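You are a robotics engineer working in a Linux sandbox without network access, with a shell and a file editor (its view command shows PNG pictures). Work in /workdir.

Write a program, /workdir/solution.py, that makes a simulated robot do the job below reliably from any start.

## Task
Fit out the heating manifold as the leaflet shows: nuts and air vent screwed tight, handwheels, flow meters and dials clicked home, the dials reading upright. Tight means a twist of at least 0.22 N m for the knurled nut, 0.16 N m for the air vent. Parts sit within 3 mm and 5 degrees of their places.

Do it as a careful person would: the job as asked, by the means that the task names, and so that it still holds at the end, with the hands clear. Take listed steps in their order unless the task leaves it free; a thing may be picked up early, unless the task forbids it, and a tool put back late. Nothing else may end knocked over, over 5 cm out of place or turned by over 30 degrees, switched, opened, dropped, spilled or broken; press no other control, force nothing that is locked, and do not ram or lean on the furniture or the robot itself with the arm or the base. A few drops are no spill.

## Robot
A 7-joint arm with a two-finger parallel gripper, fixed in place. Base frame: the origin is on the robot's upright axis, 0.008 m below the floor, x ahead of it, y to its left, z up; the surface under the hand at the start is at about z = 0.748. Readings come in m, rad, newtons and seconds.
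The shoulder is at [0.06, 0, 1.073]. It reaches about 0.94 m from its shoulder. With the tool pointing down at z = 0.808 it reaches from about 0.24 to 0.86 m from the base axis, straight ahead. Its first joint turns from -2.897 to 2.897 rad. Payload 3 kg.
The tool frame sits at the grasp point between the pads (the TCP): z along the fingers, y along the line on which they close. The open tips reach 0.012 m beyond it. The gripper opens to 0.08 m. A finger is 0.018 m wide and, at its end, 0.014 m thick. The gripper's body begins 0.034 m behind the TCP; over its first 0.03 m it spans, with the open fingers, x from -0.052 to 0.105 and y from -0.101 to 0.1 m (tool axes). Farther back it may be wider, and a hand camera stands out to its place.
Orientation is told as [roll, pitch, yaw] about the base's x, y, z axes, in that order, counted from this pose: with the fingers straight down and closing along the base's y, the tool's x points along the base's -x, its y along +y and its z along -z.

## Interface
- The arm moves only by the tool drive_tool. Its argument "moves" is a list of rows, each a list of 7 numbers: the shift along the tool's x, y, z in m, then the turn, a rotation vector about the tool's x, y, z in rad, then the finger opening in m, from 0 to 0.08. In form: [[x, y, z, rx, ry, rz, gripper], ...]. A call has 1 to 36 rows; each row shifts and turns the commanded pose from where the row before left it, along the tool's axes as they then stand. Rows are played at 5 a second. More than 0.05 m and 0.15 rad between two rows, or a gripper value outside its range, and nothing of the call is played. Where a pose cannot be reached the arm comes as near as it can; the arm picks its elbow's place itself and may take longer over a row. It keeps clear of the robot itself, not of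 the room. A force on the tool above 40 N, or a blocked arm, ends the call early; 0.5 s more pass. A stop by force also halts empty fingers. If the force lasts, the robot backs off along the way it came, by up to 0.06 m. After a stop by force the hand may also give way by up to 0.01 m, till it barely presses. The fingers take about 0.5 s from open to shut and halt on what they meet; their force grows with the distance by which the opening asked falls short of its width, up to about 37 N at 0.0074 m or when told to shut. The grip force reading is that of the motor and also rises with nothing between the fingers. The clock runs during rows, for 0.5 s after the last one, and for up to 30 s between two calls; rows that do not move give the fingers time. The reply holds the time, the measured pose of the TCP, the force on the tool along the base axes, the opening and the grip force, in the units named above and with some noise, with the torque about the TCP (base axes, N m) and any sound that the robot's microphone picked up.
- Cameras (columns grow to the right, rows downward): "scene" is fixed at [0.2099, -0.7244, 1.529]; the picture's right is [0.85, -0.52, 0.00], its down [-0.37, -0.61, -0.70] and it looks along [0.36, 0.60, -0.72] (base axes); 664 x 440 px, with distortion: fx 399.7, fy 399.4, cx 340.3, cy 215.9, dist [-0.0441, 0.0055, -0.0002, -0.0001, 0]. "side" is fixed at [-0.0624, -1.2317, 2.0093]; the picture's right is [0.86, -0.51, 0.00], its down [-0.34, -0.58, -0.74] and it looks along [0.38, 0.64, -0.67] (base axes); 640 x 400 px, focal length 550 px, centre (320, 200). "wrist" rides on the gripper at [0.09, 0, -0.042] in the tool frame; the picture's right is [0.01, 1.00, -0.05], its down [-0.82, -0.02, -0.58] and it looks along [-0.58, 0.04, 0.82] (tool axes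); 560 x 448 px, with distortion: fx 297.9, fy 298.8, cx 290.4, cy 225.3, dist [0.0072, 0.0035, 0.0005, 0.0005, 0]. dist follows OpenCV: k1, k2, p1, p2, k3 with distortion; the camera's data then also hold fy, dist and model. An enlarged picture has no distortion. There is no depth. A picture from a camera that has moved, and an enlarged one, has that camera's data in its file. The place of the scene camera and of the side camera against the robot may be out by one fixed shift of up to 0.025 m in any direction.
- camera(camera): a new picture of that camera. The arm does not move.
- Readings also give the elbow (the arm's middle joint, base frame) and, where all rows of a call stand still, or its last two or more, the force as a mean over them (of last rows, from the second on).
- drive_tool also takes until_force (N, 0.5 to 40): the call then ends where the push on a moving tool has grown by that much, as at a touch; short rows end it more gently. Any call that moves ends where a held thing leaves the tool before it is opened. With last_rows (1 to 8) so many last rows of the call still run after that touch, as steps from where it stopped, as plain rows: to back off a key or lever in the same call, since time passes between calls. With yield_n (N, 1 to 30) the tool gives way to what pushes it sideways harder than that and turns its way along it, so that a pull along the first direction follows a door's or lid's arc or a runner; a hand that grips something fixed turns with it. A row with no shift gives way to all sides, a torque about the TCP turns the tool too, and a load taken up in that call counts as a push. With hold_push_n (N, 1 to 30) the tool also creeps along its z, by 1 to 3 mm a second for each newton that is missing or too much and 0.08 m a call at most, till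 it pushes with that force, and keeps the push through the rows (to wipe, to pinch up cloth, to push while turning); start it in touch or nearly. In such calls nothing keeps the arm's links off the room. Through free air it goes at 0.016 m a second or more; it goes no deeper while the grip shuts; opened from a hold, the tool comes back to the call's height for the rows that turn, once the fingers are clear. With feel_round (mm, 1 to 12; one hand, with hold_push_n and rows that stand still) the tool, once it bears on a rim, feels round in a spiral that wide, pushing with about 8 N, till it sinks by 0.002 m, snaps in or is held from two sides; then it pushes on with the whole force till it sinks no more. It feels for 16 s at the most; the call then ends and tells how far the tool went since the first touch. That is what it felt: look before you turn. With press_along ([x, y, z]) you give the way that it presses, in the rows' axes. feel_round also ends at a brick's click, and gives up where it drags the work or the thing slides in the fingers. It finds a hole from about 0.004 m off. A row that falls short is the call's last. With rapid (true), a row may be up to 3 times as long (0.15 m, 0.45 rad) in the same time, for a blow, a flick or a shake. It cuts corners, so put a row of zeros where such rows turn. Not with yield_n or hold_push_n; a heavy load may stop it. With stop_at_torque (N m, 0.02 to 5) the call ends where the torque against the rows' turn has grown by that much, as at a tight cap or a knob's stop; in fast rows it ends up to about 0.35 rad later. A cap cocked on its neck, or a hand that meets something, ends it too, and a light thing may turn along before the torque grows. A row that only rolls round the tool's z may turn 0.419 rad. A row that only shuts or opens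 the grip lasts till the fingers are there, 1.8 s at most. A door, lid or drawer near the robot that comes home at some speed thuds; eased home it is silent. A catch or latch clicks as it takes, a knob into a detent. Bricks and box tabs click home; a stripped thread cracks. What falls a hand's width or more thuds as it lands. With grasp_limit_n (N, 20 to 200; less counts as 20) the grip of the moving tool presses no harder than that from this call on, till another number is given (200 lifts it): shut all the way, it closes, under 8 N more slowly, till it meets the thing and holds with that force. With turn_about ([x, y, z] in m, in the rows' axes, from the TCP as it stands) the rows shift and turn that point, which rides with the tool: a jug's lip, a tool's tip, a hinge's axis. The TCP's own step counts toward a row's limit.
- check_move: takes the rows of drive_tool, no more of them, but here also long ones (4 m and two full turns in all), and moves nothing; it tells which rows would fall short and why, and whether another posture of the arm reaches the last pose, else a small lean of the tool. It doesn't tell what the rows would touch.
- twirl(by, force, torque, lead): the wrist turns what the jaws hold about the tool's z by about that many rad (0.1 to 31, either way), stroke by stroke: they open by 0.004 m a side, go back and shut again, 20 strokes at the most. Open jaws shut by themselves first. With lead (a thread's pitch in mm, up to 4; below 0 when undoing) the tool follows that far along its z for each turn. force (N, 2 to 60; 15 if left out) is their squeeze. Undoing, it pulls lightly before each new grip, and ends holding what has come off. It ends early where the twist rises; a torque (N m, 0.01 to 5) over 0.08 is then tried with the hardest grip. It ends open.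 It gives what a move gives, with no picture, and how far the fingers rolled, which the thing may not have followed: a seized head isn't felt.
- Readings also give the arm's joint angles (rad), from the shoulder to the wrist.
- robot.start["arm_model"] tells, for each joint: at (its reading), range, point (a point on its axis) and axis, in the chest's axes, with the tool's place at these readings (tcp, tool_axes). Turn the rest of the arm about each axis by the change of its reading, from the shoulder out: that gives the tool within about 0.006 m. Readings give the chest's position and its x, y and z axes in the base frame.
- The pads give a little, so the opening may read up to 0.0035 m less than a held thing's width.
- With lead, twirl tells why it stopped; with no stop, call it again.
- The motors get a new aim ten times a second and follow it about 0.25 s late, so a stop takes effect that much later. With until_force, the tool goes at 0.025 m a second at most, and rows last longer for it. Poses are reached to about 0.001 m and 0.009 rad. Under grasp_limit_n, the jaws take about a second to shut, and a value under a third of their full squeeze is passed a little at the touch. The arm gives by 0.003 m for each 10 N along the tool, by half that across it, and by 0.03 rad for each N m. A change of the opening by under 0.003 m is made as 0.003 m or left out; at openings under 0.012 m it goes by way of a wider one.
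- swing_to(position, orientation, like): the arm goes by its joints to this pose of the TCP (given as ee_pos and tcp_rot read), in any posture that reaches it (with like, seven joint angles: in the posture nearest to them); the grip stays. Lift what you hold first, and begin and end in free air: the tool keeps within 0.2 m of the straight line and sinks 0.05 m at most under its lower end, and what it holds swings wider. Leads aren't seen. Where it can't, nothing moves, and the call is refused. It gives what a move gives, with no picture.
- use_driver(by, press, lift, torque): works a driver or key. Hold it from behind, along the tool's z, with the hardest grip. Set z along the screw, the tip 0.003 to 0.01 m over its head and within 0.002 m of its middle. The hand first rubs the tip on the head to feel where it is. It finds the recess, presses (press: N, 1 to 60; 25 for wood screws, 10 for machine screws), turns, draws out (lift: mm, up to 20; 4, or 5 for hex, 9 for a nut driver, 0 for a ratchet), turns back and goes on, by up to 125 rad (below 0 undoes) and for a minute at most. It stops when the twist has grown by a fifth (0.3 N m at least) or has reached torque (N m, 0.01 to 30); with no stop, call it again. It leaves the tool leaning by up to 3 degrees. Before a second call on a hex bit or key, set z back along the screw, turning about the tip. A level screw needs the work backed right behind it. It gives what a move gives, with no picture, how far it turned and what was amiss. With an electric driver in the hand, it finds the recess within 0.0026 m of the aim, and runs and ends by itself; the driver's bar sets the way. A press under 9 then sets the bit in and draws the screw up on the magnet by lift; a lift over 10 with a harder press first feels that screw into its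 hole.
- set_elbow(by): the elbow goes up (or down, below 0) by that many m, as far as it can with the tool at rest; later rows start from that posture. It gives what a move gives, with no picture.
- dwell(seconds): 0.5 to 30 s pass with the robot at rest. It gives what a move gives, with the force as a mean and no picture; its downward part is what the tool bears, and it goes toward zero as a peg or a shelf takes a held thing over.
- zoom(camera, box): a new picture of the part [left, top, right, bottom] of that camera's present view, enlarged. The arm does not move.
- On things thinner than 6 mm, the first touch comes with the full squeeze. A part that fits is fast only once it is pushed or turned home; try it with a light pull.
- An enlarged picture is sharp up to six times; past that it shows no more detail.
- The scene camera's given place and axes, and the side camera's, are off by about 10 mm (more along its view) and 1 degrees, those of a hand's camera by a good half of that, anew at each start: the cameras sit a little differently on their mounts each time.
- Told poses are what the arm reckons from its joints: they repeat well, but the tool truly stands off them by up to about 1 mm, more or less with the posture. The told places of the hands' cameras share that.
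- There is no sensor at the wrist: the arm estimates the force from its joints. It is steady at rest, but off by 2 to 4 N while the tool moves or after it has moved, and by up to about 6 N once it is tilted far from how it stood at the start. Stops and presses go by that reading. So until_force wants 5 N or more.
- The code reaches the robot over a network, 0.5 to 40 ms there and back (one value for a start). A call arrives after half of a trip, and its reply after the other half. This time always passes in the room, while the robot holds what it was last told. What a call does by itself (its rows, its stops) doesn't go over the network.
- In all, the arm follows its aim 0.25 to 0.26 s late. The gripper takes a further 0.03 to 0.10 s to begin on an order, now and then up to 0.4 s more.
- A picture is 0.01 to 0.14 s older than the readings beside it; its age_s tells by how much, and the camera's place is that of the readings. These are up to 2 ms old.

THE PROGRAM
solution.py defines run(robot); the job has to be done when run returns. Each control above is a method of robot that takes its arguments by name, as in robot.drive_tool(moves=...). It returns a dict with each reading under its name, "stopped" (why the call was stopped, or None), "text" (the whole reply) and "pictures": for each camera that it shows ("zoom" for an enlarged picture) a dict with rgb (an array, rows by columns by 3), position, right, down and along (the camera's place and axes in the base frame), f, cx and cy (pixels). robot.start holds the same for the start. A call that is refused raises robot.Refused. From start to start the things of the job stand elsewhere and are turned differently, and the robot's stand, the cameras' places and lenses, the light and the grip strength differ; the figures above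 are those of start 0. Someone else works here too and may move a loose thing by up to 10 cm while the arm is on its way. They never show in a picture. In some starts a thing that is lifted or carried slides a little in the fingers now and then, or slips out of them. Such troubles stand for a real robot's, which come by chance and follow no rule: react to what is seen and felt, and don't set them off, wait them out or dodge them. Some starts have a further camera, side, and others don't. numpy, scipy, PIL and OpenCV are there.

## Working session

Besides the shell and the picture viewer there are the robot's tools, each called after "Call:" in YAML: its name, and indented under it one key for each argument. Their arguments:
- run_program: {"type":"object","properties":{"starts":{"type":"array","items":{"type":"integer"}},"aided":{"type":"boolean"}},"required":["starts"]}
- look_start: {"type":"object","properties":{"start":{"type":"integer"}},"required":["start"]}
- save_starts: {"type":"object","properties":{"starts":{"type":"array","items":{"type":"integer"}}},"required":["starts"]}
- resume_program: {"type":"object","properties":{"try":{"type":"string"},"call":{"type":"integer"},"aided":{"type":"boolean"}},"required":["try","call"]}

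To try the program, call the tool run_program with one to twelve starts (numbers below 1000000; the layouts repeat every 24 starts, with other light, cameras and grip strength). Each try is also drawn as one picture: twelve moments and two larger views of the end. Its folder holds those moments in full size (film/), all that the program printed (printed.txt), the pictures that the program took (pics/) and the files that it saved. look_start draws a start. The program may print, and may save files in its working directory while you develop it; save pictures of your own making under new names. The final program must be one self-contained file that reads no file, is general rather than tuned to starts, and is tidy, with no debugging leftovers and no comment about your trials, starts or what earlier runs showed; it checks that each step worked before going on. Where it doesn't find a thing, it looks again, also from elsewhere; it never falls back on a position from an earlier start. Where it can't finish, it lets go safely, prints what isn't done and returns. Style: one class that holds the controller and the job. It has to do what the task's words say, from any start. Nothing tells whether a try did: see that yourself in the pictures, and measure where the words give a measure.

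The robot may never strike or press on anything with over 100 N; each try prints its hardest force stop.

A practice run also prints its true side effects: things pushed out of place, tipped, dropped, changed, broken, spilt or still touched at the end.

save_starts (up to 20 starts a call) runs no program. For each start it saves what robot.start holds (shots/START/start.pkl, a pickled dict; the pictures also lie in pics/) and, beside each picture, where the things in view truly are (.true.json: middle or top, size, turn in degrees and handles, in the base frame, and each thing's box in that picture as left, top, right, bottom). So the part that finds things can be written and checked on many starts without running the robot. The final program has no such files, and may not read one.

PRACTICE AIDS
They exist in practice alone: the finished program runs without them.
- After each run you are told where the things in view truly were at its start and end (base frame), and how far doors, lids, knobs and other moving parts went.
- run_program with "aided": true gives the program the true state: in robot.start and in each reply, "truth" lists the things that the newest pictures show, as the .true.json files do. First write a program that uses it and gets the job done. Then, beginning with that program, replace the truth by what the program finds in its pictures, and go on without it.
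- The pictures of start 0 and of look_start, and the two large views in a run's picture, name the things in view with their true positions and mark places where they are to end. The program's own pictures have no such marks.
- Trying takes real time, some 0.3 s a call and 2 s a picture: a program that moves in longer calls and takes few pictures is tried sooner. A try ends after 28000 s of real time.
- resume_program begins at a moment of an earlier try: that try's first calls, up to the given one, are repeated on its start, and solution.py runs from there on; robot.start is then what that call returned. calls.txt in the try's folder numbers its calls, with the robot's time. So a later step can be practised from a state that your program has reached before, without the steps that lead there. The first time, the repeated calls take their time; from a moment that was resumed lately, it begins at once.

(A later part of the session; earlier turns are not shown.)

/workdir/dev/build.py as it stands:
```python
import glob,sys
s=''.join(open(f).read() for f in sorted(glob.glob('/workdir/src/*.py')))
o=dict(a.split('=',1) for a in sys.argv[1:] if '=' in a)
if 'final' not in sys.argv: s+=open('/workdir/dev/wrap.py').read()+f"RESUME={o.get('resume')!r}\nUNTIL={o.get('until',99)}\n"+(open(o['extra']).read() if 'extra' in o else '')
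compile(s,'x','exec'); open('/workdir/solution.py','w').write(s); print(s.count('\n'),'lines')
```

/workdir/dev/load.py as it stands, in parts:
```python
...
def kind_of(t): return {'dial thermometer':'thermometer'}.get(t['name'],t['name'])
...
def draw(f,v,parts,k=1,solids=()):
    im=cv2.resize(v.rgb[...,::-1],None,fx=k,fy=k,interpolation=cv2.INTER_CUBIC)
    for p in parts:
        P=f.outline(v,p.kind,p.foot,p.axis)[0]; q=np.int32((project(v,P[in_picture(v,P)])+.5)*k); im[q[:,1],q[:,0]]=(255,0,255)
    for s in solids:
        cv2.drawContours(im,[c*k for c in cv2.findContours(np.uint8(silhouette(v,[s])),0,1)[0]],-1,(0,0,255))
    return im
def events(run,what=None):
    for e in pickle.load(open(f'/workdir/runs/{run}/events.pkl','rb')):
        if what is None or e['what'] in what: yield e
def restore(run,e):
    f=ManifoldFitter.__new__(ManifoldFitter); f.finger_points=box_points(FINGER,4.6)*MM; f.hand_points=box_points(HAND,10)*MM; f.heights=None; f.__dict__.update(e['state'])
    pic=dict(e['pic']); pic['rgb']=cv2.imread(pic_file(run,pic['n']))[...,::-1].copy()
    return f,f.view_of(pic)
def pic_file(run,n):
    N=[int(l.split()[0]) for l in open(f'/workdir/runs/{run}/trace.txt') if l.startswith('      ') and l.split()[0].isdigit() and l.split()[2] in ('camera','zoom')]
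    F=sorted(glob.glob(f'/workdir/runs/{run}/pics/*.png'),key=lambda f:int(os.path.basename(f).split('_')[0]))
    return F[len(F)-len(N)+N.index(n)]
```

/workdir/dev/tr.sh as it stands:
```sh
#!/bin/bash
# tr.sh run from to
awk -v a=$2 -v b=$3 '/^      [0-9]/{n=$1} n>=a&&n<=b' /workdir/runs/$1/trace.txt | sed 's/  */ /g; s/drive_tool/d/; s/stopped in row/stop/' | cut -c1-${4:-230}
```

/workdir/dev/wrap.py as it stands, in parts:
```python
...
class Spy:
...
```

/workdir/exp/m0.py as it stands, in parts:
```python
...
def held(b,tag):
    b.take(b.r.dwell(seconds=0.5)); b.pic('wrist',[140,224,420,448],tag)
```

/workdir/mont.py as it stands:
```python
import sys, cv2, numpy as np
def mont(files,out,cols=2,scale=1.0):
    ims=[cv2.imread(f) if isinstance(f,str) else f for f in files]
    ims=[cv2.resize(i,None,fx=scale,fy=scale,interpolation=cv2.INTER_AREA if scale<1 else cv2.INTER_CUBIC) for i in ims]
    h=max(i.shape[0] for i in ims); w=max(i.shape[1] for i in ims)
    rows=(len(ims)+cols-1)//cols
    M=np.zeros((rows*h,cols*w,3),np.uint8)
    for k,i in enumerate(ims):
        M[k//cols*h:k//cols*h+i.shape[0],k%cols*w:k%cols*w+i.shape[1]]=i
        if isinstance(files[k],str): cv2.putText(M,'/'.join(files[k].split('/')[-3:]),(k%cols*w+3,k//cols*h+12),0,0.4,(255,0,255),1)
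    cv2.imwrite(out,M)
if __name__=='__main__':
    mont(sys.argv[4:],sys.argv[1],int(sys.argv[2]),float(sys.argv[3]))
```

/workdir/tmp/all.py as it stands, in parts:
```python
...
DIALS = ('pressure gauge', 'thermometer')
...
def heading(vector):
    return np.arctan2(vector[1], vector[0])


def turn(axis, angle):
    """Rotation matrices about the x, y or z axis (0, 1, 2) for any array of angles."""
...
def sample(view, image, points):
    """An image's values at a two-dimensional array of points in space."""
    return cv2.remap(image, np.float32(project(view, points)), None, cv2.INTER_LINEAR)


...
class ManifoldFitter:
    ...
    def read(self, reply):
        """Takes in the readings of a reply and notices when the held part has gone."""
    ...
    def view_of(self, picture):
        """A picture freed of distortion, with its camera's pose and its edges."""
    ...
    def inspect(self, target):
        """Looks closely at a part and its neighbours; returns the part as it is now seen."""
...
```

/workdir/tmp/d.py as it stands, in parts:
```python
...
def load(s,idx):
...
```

```bash
cd /workdir && cat > tmp/t9.py <<'EOF'
exec(open('/workdir/dev/load.py').read())
run='011_start49'
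for e in events(run,['inspect','enter']):
    s=e['state']; g=s['held']
    print(e['pic']['n'],e['what'],[(t['name'][:4],t['yaw'],t['tilt']) for t in e['truth'] if kind_of(t) in DIALS], g and (g.kind[:4],round(np.degrees(heading(s['axes']@g.up))-90,1)))
L=[cv2.imread(f) for f in sorted(glob.glob(f'runs/{run}/pics/*zoom.png'))]; print(L[0].shape); mont(L,'tmp/a.png',3,.6)
EOF
python tmp/t9.py; grep -v '^      ' runs/011_start49/trace.txt | grep -v 'FEEL\|foot\|TEXT'
```

```text
45 inspect [('pres', 21.0, 0), ('dial', 102.0, 0)] None
53 enter [('pres', -83.0, 0), ('dial', 102.0, 0)] ('pres', np.float64(-83.3))
57 enter [('pres', -83.0, 0), ('dial', 102.0, 0)] ('pres', np.float64(-83.2))
62 enter [('pres', -83.0, 0), ('dial', 102.0, 0)] ('pres', np.float64(-83.3))
67 enter [('pres', -83.0, 0), ('dial', 102.0, 0)] ('pres', np.float64(-83.3))
74 enter [('pres', -83.0, 1), ('dial', 102.0, 0)] ('pres', np.float64(-83.4))
79 enter [('pres', -83.0, 1), ('dial', 102.0, 0)] ('pres', np.float64(-83.3))
86 inspect [('pres', -83.0, 0), ('dial', 102.0, 0)] None
113 inspect [('pres', -83.0, 0), ('dial', 96.0, 60)] None
127 inspect [('pres', -83.0, 0), ('dial', 22.0, 0)] None
135 enter [('pres', -83.0, 0), ('dial', -77.0, 0)] ('ther', np.float64(-83.2))
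140 enter [('pres', -83.0, 0), ('dial', -77.0, 1)] ('ther', np.float64(-83.9))
144 enter [('pres', -83.0, 0), ('dial', -77.0, 1)] ('ther', np.float64(-83.9))
150 enter [('pres', -83.0, 0), ('dial', -76.0, 0)] ('ther', np.float64(-83.8))
155 enter [('pres', -83.0, 0), ('dial', -76.0, 2)] ('ther', np.float64(-83.8))
159 enter [('pres', -83.0, 0), ('dial', -76.0, 2)] ('ther', np.float64(-83.8))
(445, 560, 3)
   survey air blu flo flo flo gre knu knu knu pre the val val val yel 16s
STEP 0 pressure gauge (-122, 40) after call 40 t 78.1
   inspect pressure gauge 0 moved [-0.1  0.6  0. ] e1.24 c4.6 15
   plan pressure gauge [ 15.1 150.6   0. ] room 3 pitch 0 level 34 to seat
STEP 1 thermometer (-122, -40) after call 82 t 154.5
   inspect thermometer 0 moved [0.6 0.6 0. ] e0.96 c5.9 14
   plan thermometer [ 415.8 -144.1    0. ] room 3 pitch 0 level 34 to seat
   TROUBLE the thermometer slipped out of the fingers
   survey air blu flo flo flo gre knu knu knu the58 val val val yel 14s
   inspect thermometer 58 moved [-1.1 -0.3  1. ] e0.99 c5.9 14
   plan thermometer [ 416.7 -146.1    7. ] room 3 pitch 0 level 34 to 0
   inspect thermometer 0 moved [0.4 0.1 0. ] e0.95 c6.1 14
   plan thermometer [-181.3 -244.5    0. ] room 3 pitch 0 level 34 to seat
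```

View /workdir/tmp/a.png

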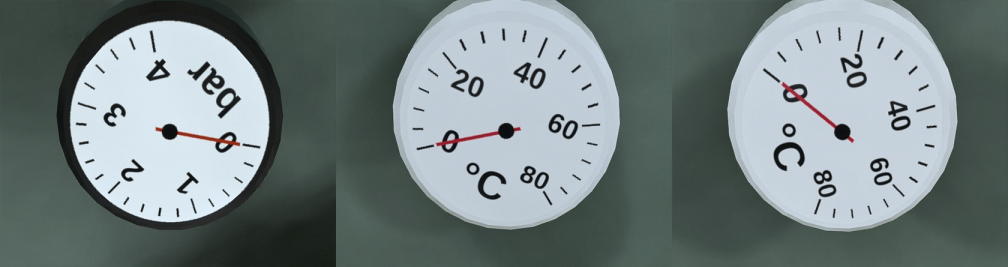

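```bash
cd /workdir && cat > tmp/t9.py <<'EOF'
exec(open('/workdir/dev/load.py').read())
import json
run='011_start49'; L=[]
for e in events(run,['inspect']):
    f,v=restore(run,e); f.look=lambda:v
    if f.target.tilt: continue
    fn=pic_file(run,e['pic']['n']+1); z=json.load(open(fn[:-3]+'json')); z['rgb']=cv2.imread(fn)[...,::-1].copy()
    f.robot=Record(zoom=lambda **k:{'pictures':{'zoom':z}})
    p=f.inspect([q for q in f.parts if np.allclose(q.pose,f.target.pose)][0]); print(p.kind,np.degrees(heading(p.up))-90)
    c=f.view_of(z); a=np.radians(np.arange(0,360,.25))+heading(p.up); r=np.arange(17,25,.04)
    P=p.foot+38*f.scale*Z+(turn(2,a)@X)[None]*r[:,None,None]*f.scale; im=sample(c,c.rgb,P)[...,::-1].copy(); im[:40,::60]=(0,0,255); im[-40:,::60]=(0,0,255); L.append(im)
mont(L,'tmp/a.png',1,1)
EOF
python tmp/t9.py
```

```text
pressure gauge 20.63806415735489
thermometer -258.04834136416315
thermometer 21.609123168568956
```

View /workdir/tmp/a.png

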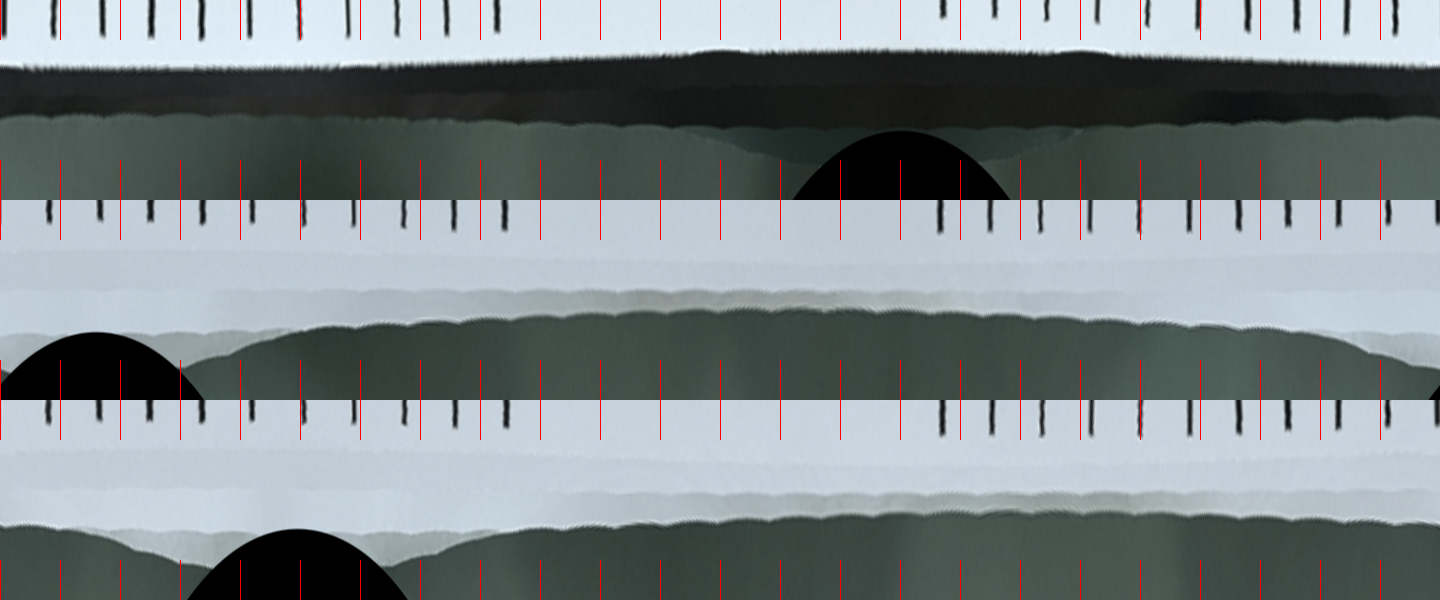

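```bash
cd /workdir && dev/tr.sh 011_start49 126 135; python - <<'EOF'
exec(open('/workdir/dev/load.py').read())
run='011_start49'; L=[]
for e in events(run,['enter']):
    if e['pic']['n'] in (53,135):
        f,v=restore(run,e); print(np.degrees(heading(f.held.up)),f.held.foot*1000,f.opening,f.scale); L.append(draw(f,v,[Record(kind=f.held.kind,foot=f.position+f.axes@f.held.foot,axis=Z)]))
for run in ('011_start24','011_start25'):
    e=next(events(run,['enter'])); f,v=restore(run,e); L.append(draw(f,v,[Record(kind=f.held.kind,foot=f.position+f.axes@f.held.foot,axis=f.axes@f.held.axis)]))
mont(L,'tmp/a.png',2,1)
for s in range(12):
    for k in (0,24):
        try: d=pickle.load(open(f'shots/{s+k}/start.pkl','rb'))
        except: continue
        w=d['pictures']['wrist']; q=np.array(d['ee_pos'])+[0,0,.0055]-w['position']; print(int(w['cy']+w['f']*(q@w['down'])/(q@w['along'])),w['rgb'].shape[0],end='; ')
EOF
```

```text
 126 240.4 d 6 [-43.2 6.6 97.7 0. 0. 0. ] > [425.2 290.3 840.1] F [-0.8, 0.0, -0.1] Mz -0.01 o 0.0563 0.1 
 err [-0.2 -0.4 -0.2] [2. 2. 1.9]
 127 240.4 camera wrist >
 128 240.4 zoom wrist [198, 63, 358, 191] >
 inspect thermometer 0 moved [0.4 0.1 0. ] e0.95 c6.1 14
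 plan thermometer [-181.3 -244.5 0. ] room 3 pitch 0 level 34 to seat
 129 242.4 d 5 [ 43.1 -2.8 0.2 0. 0. -263.2] > [383.6 278.6 840.2] F [0.4, 0.7, -1.3] Mz 0.04 o 0.0563 0.0 
 err [-0. -0.7 0.1] [ 0. -2. 0.2]
 130 245.7 d 14 [ 0. 0. 65.2 0. 0. 0. ] 10 > [383.7 279. 774.7] F [-0.9, -0.5, 0.5] Mz 0.12 o 0.0563 0.0 
 err [ 0.1 -0.3 -0.2] [ 0. -2. 0.2]
 131 247.3 d 2 [0. 0. 0. 0. 0. 0.] > [383.7 279. 774.8] F [-1.1, -0.4, 0.5] Mz 0.13 o 0.0401 42.0 
 132 249.7 d 9 [ 0. -0.3 -163.1 0. 0. 0. ] > [383.3 278.8 938.3] F [-0.5, -1.0, -2.8] Mz 0.03 o 0.0401 41.9 
 err [-0.4 -0.2 0.3] [ 0. -2. 0.2]
 133 252.3 swing_to [0.83, 0.27, -0.4, 2.11, 0.15, 0.79, 1.8] 0.01 > [580.5 246.1 938. ] F [-1.1, 0.0, -1.0] Mz 0.23 o 0.0401 41.2 
 134 254.0 d 6 [ 0. 0. 74.1 0. 0. 0. ] > [580. 245.7 863.8] F [-1.4, -0.9, -0.9] Mz 0.25 o 0.0401 41.2 
 err [-0.6 -0.1 -0.1] [-3. -2. -4.9]
 135 254.0 camera wrist >
-135.00000000000003 [ 0.21  0.   31.79] 0.0403 0.0009382269259571694
89.99999999999999 [ 0.02  0.   31.79] 0.0401 0.0009382269259571694
413 448; 435 448; 423 448; 377 448; 433 448; 471 448; 391 448; 450 448; 385 448; 395 448; 405 448; 370 448; 447 448; 406 448; 420 448; 400 448; 367 448; 448 448; 465 448; 420 448; 401 448; 372 448; 392 448; 396 448; 
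```

View /workdir/tmp/a.png

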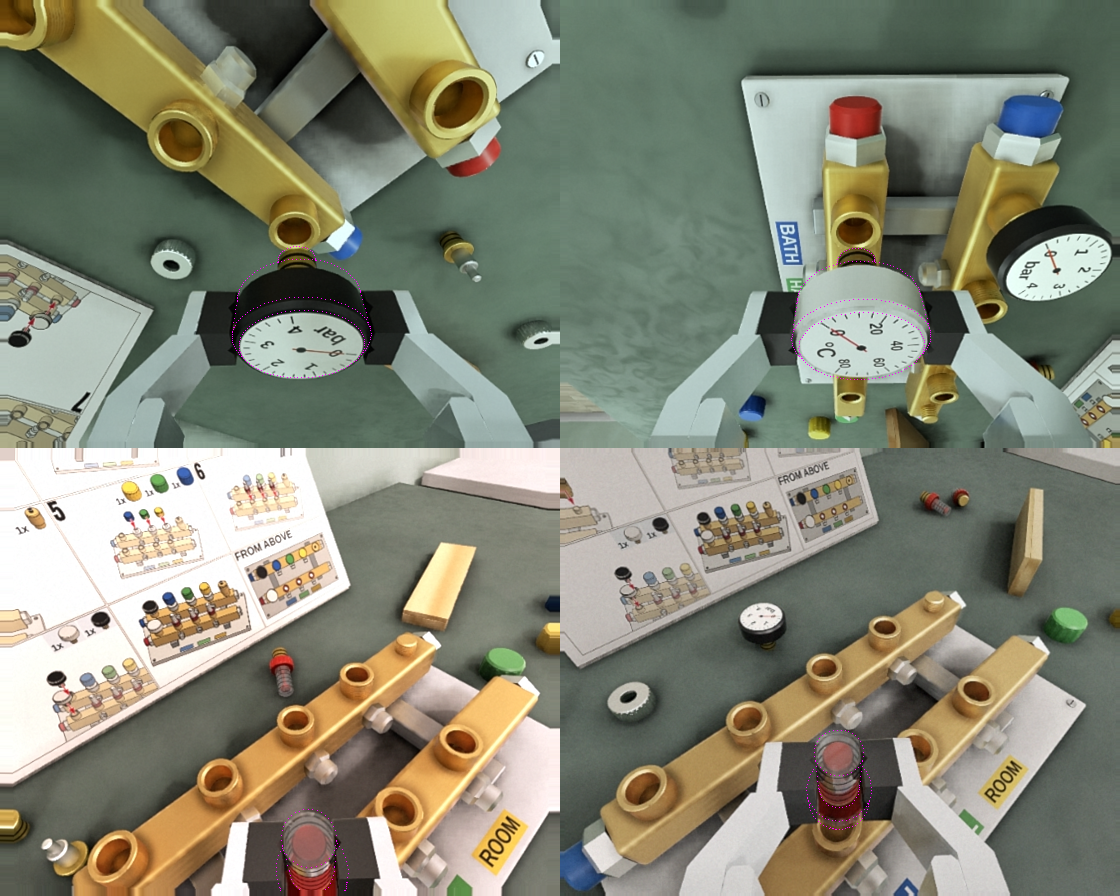

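```bash
cd /workdir && cat > exp/x2.py <<'EOF'
def run(robot):
    R=Spy(robot); kind='knurled nut' if robot.start['ee_pos'][1]>.1 else 'air vent'
    def yaw():
        T=[t for t in R.camera(camera='wrist')['truth'] if t['name']==kind]; return max(T,key=lambda t:t['centre'][2])['yaw']
    R.drive_tool(moves=[[0,0,0,0,0,-.3,.045]]*12+[[0,0,.002,0,0,0,.045]])
    out=[]
    for k in range(22):
        a=R.drive_tool(moves=[[0]*7]*2+[[0,0,0,0,0,.02,0]]*4)
        b=R.drive_tool(moves=[[0]*6+[.04]]*2)
        out.append('%d:%.2f(%.2f)'%(yaw(),a['moment'][2]-b['moment'][2],b['moment'][2]))
    print(kind,a['grasp_force'],*out)
    for tq in (.3,.4,.5,.6):
        r=R.twirl(by=1,force=40,torque=tq); print(tq,r['stopped'],r['fingers rolled'],r['strokes'],yaw(),r['t'])
EOF
python dev/build.py extra=exp/x2.py
```

```text
1349 lines
```

Call:
resume_program:
  try: "011_start1"
  call: 145
  aided: true

```text
start 1: the program ran to its end; ended at 544 s after 75 calls; force stops 0; side effects: none; picture: runs/012_start1/film.png
truly, at the start (base frame, m): valve insert middle [0.787, 0.322, 0.764], turned -65.0 degrees; valve insert middle [0.599, 0.379, 0.764], turned 126.0 degrees; valve insert middle [0.752, 0.378, 0.764], turned -39.0 degrees; knurled nut middle [0.773, 0.259, 0.75], turned 62.0 degrees; knurled nut middle [0.575, 0.551, 0.75], turned -128.0 degrees; knurled nut middle [0.488, 0.337, 0.75], turned -116.0 degrees; blue handwheel middle [0.492, -0.118, 0.753], turned -90.0 degrees; green handwheel middle [0.62, -0.113, 0.753], turned -105.0 degrees; yellow handwheel middle [0.587, -0.182, 0.753], turned -74.0 degrees; flow meter middle [0.883, -0.254, 0.753], turned 47.0 degrees; flow meter middle [0.809, 0.018, 0.753], turned -82.0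 degrees; flow meter middle [0.886, -0.204, 0.753], turned -104.0 degrees; pressure gauge middle [0.773, 0.139, 0.761], turned 21.0 degrees; dial thermometer middle [0.54, -0.266, 0.761], turned 102.0 degrees; air vent middle [0.461, -0.246, 0.758], turned -92.0 degrees
truly, at the end (base frame, m): valve insert middle [0.787, 0.322, 0.764], turned -65.0 degrees; valve insert middle [0.662, 0.197, 0.821], turned -173.0 degrees; valve insert middle [0.752, 0.378, 0.764], turned -39.0 degrees; knurled nut middle [0.773, 0.259, 0.75], turned 62.0 degrees; knurled nut middle [0.575, 0.551, 0.75], turned -128.0 degrees; knurled nut middle [0.661, 0.197, 0.813], turned -87.0 degrees; blue handwheel middle [0.492, -0.118, 0.753], turned -90.0 degrees; green handwheel middle [0.62, -0.113, 0.753], turned -105.0 degrees; yellow handwheel middle [0.587, -0.182, 0.753], turned -74.0 degrees; flow meter middle [0.883, -0.254, 0.753], turned 47.0 degrees; flow meter middle [0.809, 0.018, 0.753], turned -82.0 degrees; flow meter middle [0.886, -0.204, 0.753], turned -104.0 degrees; pressure gauge middle [0.773, 0.139, 0.761], turned 21.0 degrees; dial thermometer middle [0.54, -0.266, 0.761], turned 102.0 degrees; air vent middle [0.461, -0.246, 0.758], turned -92.0 degrees; leaflet middle [0.963, 0.105, 0.869], turned -81.0 degrees
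knurled nut 35.4 -43:0.01(0.05) -48:0.03(0.05) -53:-0.04(0.06) -57:0.00(0.08) -62:0.03(0.06) -67:0.02(0.08) -71:0.04(0.02) -76:0.11(0.10) -79:0.20(0.07) -80:0.28(0.04) -81:0.33(0.06) -81:0.15(0.04) -82:0.15(0.09) -82:0.15(0.14) -82:0.20(0.11) -83:0.39(0.14) -84:0.32(0.19) -84:0.16(0.15) -84:0.19(0.09) -84:0.05(0.13) -84:0.14(0.11) -84:0.28(0.12)
0.3 None 0.995 3 -85.0 485.3
0.4 None 0.995 3 -86.0 508.1
0.5 None 0.995 3 -87.0 530.1
0.6 None 0.995 2 -87.0 544.2
```

Call:
resume_program:
  try: "011_start73"
  call: 94
  aided: true

```text
start 73: the program ran to its end; ended at 382 s after 75 calls; force stops 0; side effects: none; picture: runs/013_start73/film.png
truly, at the start (base frame, m): valve insert middle [0.787, 0.322, 0.764], turned -65.0 degrees; valve insert middle [0.599, 0.378, 0.764], turned 126.0 degrees; valve insert middle [0.752, 0.378, 0.764], turned -39.0 degrees; knurled nut middle [0.773, 0.259, 0.75], turned 62.0 degrees; knurled nut middle [0.576, 0.551, 0.75], turned -128.0 degrees; knurled nut middle [0.489, 0.337, 0.75], turned -116.0 degrees; blue handwheel middle [0.492, -0.118, 0.753], turned -90.0 degrees; green handwheel middle [0.62, -0.113, 0.753], turned -105.0 degrees; yellow handwheel middle [0.587, -0.182, 0.753], turned -74.0 degrees; flow meter middle [0.882, -0.254, 0.753], turned 47.0 degrees; flow meter middle [0.809, 0.018, 0.753], turned -82.0 degrees; flow meter middle [0.886, -0.204, 0.753], turned -105.0 degrees; pressure gauge middle [0.773, 0.138, 0.761], turned 21.0 degrees; dial thermometer middle [0.54, -0.266, 0.761], turned 102.0 degrees; air vent middle [0.461, -0.246, 0.758], turned -92.0 degrees; meter block middle [0.735, -0.206, 0.766], turned -57.0 degrees
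truly, at the end (base frame, m): valve insert middle [0.787, 0.322, 0.764], turned -65.0 degrees; valve insert middle [0.599, 0.378, 0.764], turned 126.0 degrees; valve insert middle [0.752, 0.378, 0.764], turned -39.0 degrees; knurled nut middle [0.773, 0.259, 0.75], turned 62.0 degrees; knurled nut middle [0.576, 0.551, 0.75], turned -128.0 degrees; knurled nut middle [0.489, 0.337, 0.75], turned -116.0 degrees; blue handwheel middle [0.492, -0.118, 0.753], turned -90.0 degrees; green handwheel middle [0.62, -0.113, 0.753], turned -105.0 degrees; yellow handwheel middle [0.587, -0.182, 0.753], turned -74.0 degrees; flow meter middle [0.882, -0.254, 0.753], turned 47.0 degrees; flow meter middle [0.809, 0.018, 0.753], turned -82.0 degrees; flow meter middle [0.886, -0.204, 0.753], turned -105.0 degrees; pressure gauge middle [0.773, 0.138, 0.761], turned 21.0 degrees; dial thermometer middle [0.54, -0.266, 0.761], turned 102.0 degrees; air vent middle [0.681, 0.027, 0.825], turned -12.0 degrees; meter block middle [0.735, -0.206, 0.766], turned -57.0 degrees
air vent 27.1 9:0.09(-0.12) 5:0.17(-0.04) 0:0.21(-0.03) -3:0.28(-0.06) -7:0.33(-0.13) -11:0.31(-0.06) -12:0.54(-0.04) -12:0.46(-0.01) -12:0.36(-0.07) -12:0.35(-0.06) -12:0.36(-0.02) -12:0.59(0.05) -12:0.46(0.03) -12:0.36(-0.04) -12:0.24(-0.07) -12:0.43(-0.13) -12:0.52(-0.05) -12:0.56(-0.02) -12:0.36(-0.02) -12:0.21(0.00) -12:0.42(-0.02) -12:0.49(-0.02)
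0.3 the twist at the wrist rose to the torque asked for 0.017 2 -9.0 348.7
0.4 the twist at the wrist rose to the torque asked for 0.017 2 -11.0 361.2
0.5 the twist at the wrist rose to the torque asked for 0.332 2 -11.0 374.7
0.6 None 0.995 1 -12.0 381.6
```

```bash
cd /workdir && sed -i 's/\[\[0,0,.002,0,0,0,.045\]\]/[[0,0,.003,0,0,0,.045]]*3/; s/\[\[0,0,0,0,0,.02,0\]\]\*4/[[0,0,0,0,0,.02 if k else .12,0]]*4/; s/range(22)/range(18)/' exp/x2.py && python dev/build.py extra=exp/x2.py
```

```text
1349 lines
```

Call:
resume_program:
  try: "011_start1"
  call: 145
  aided: true

```text
start 1: the program ran to its end; ended at 521 s after 63 calls; force stops 0; side effects: none; picture: runs/014_start1/film.png
truly, at the start (base frame, m): valve insert middle [0.787, 0.322, 0.764], turned -65.0 degrees; valve insert middle [0.599, 0.379, 0.764], turned 126.0 degrees; valve insert middle [0.752, 0.378, 0.764], turned -39.0 degrees; knurled nut middle [0.773, 0.259, 0.75], turned 62.0 degrees; knurled nut middle [0.575, 0.551, 0.75], turned -128.0 degrees; knurled nut middle [0.488, 0.337, 0.75], turned -116.0 degrees; blue handwheel middle [0.492, -0.118, 0.753], turned -90.0 degrees; green handwheel middle [0.62, -0.113, 0.753], turned -105.0 degrees; yellow handwheel middle [0.587, -0.182, 0.753], turned -74.0 degrees; flow meter middle [0.883, -0.254, 0.753], turned 47.0 degrees; flow meter middle [0.809, 0.018, 0.753], turned -82.0 degrees; flow meter middle [0.886, -0.204, 0.753], turned -104.0 degrees; pressure gauge middle [0.773, 0.139, 0.761], turned 21.0 degrees; dial thermometer middle [0.54, -0.266, 0.761], turned 102.0 degrees; air vent middle [0.461, -0.246, 0.758], turned -92.0 degrees
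truly, at the end (base frame, m): valve insert middle [0.787, 0.322, 0.764], turned -65.0 degrees; valve insert middle [0.662, 0.197, 0.821], turned -173.0 degrees; valve insert middle [0.752, 0.378, 0.764], turned -39.0 degrees; knurled nut middle [0.773, 0.259, 0.75], turned 62.0 degrees; knurled nut middle [0.575, 0.551, 0.75], turned -128.0 degrees; knurled nut middle [0.661, 0.197, 0.813], turned -87.0 degrees; blue handwheel middle [0.492, -0.118, 0.753], turned -90.0 degrees; green handwheel middle [0.62, -0.113, 0.753], turned -105.0 degrees; yellow handwheel middle [0.587, -0.182, 0.753], turned -74.0 degrees; flow meter middle [0.883, -0.254, 0.753], turned 47.0 degrees; flow meter middle [0.809, 0.018, 0.753], turned -82.0 degrees; flow meter middle [0.886, -0.204, 0.753], turned -104.0 degrees; pressure gauge middle [0.773, 0.139, 0.761], turned 21.0 degrees; dial thermometer middle [0.54, -0.266, 0.761], turned 102.0 degrees; air vent middle [0.461, -0.246, 0.758], turned -92.0 degrees; leaflet middle [0.963, 0.105, 0.869], turned -81.0 degrees
knurled nut 35.2 -67:-0.02(0.16) -71:0.02(0.17) -76:0.04(0.10) -78:-0.02(0.07) -80:0.24(0.04) -82:0.35(0.12) -83:0.26(0.12) -83:0.20(0.18) -83:0.00(0.21) -83:0.06(0.21) -83:0.30(0.19) -84:0.18(0.19) -84:0.19(0.13) -85:0.24(0.11) -85:0.00(0.10) -85:0.18(0.23) -85:0.23(0.15) -85:0.18(0.13)
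0.3 None 0.995 1 -86.0 465.0
0.4 None 0.995 3 -86.0 486.7
0.5 None 0.995 2 -87.0 500.5
0.6 None 0.995 3 -87.0 521.4
```

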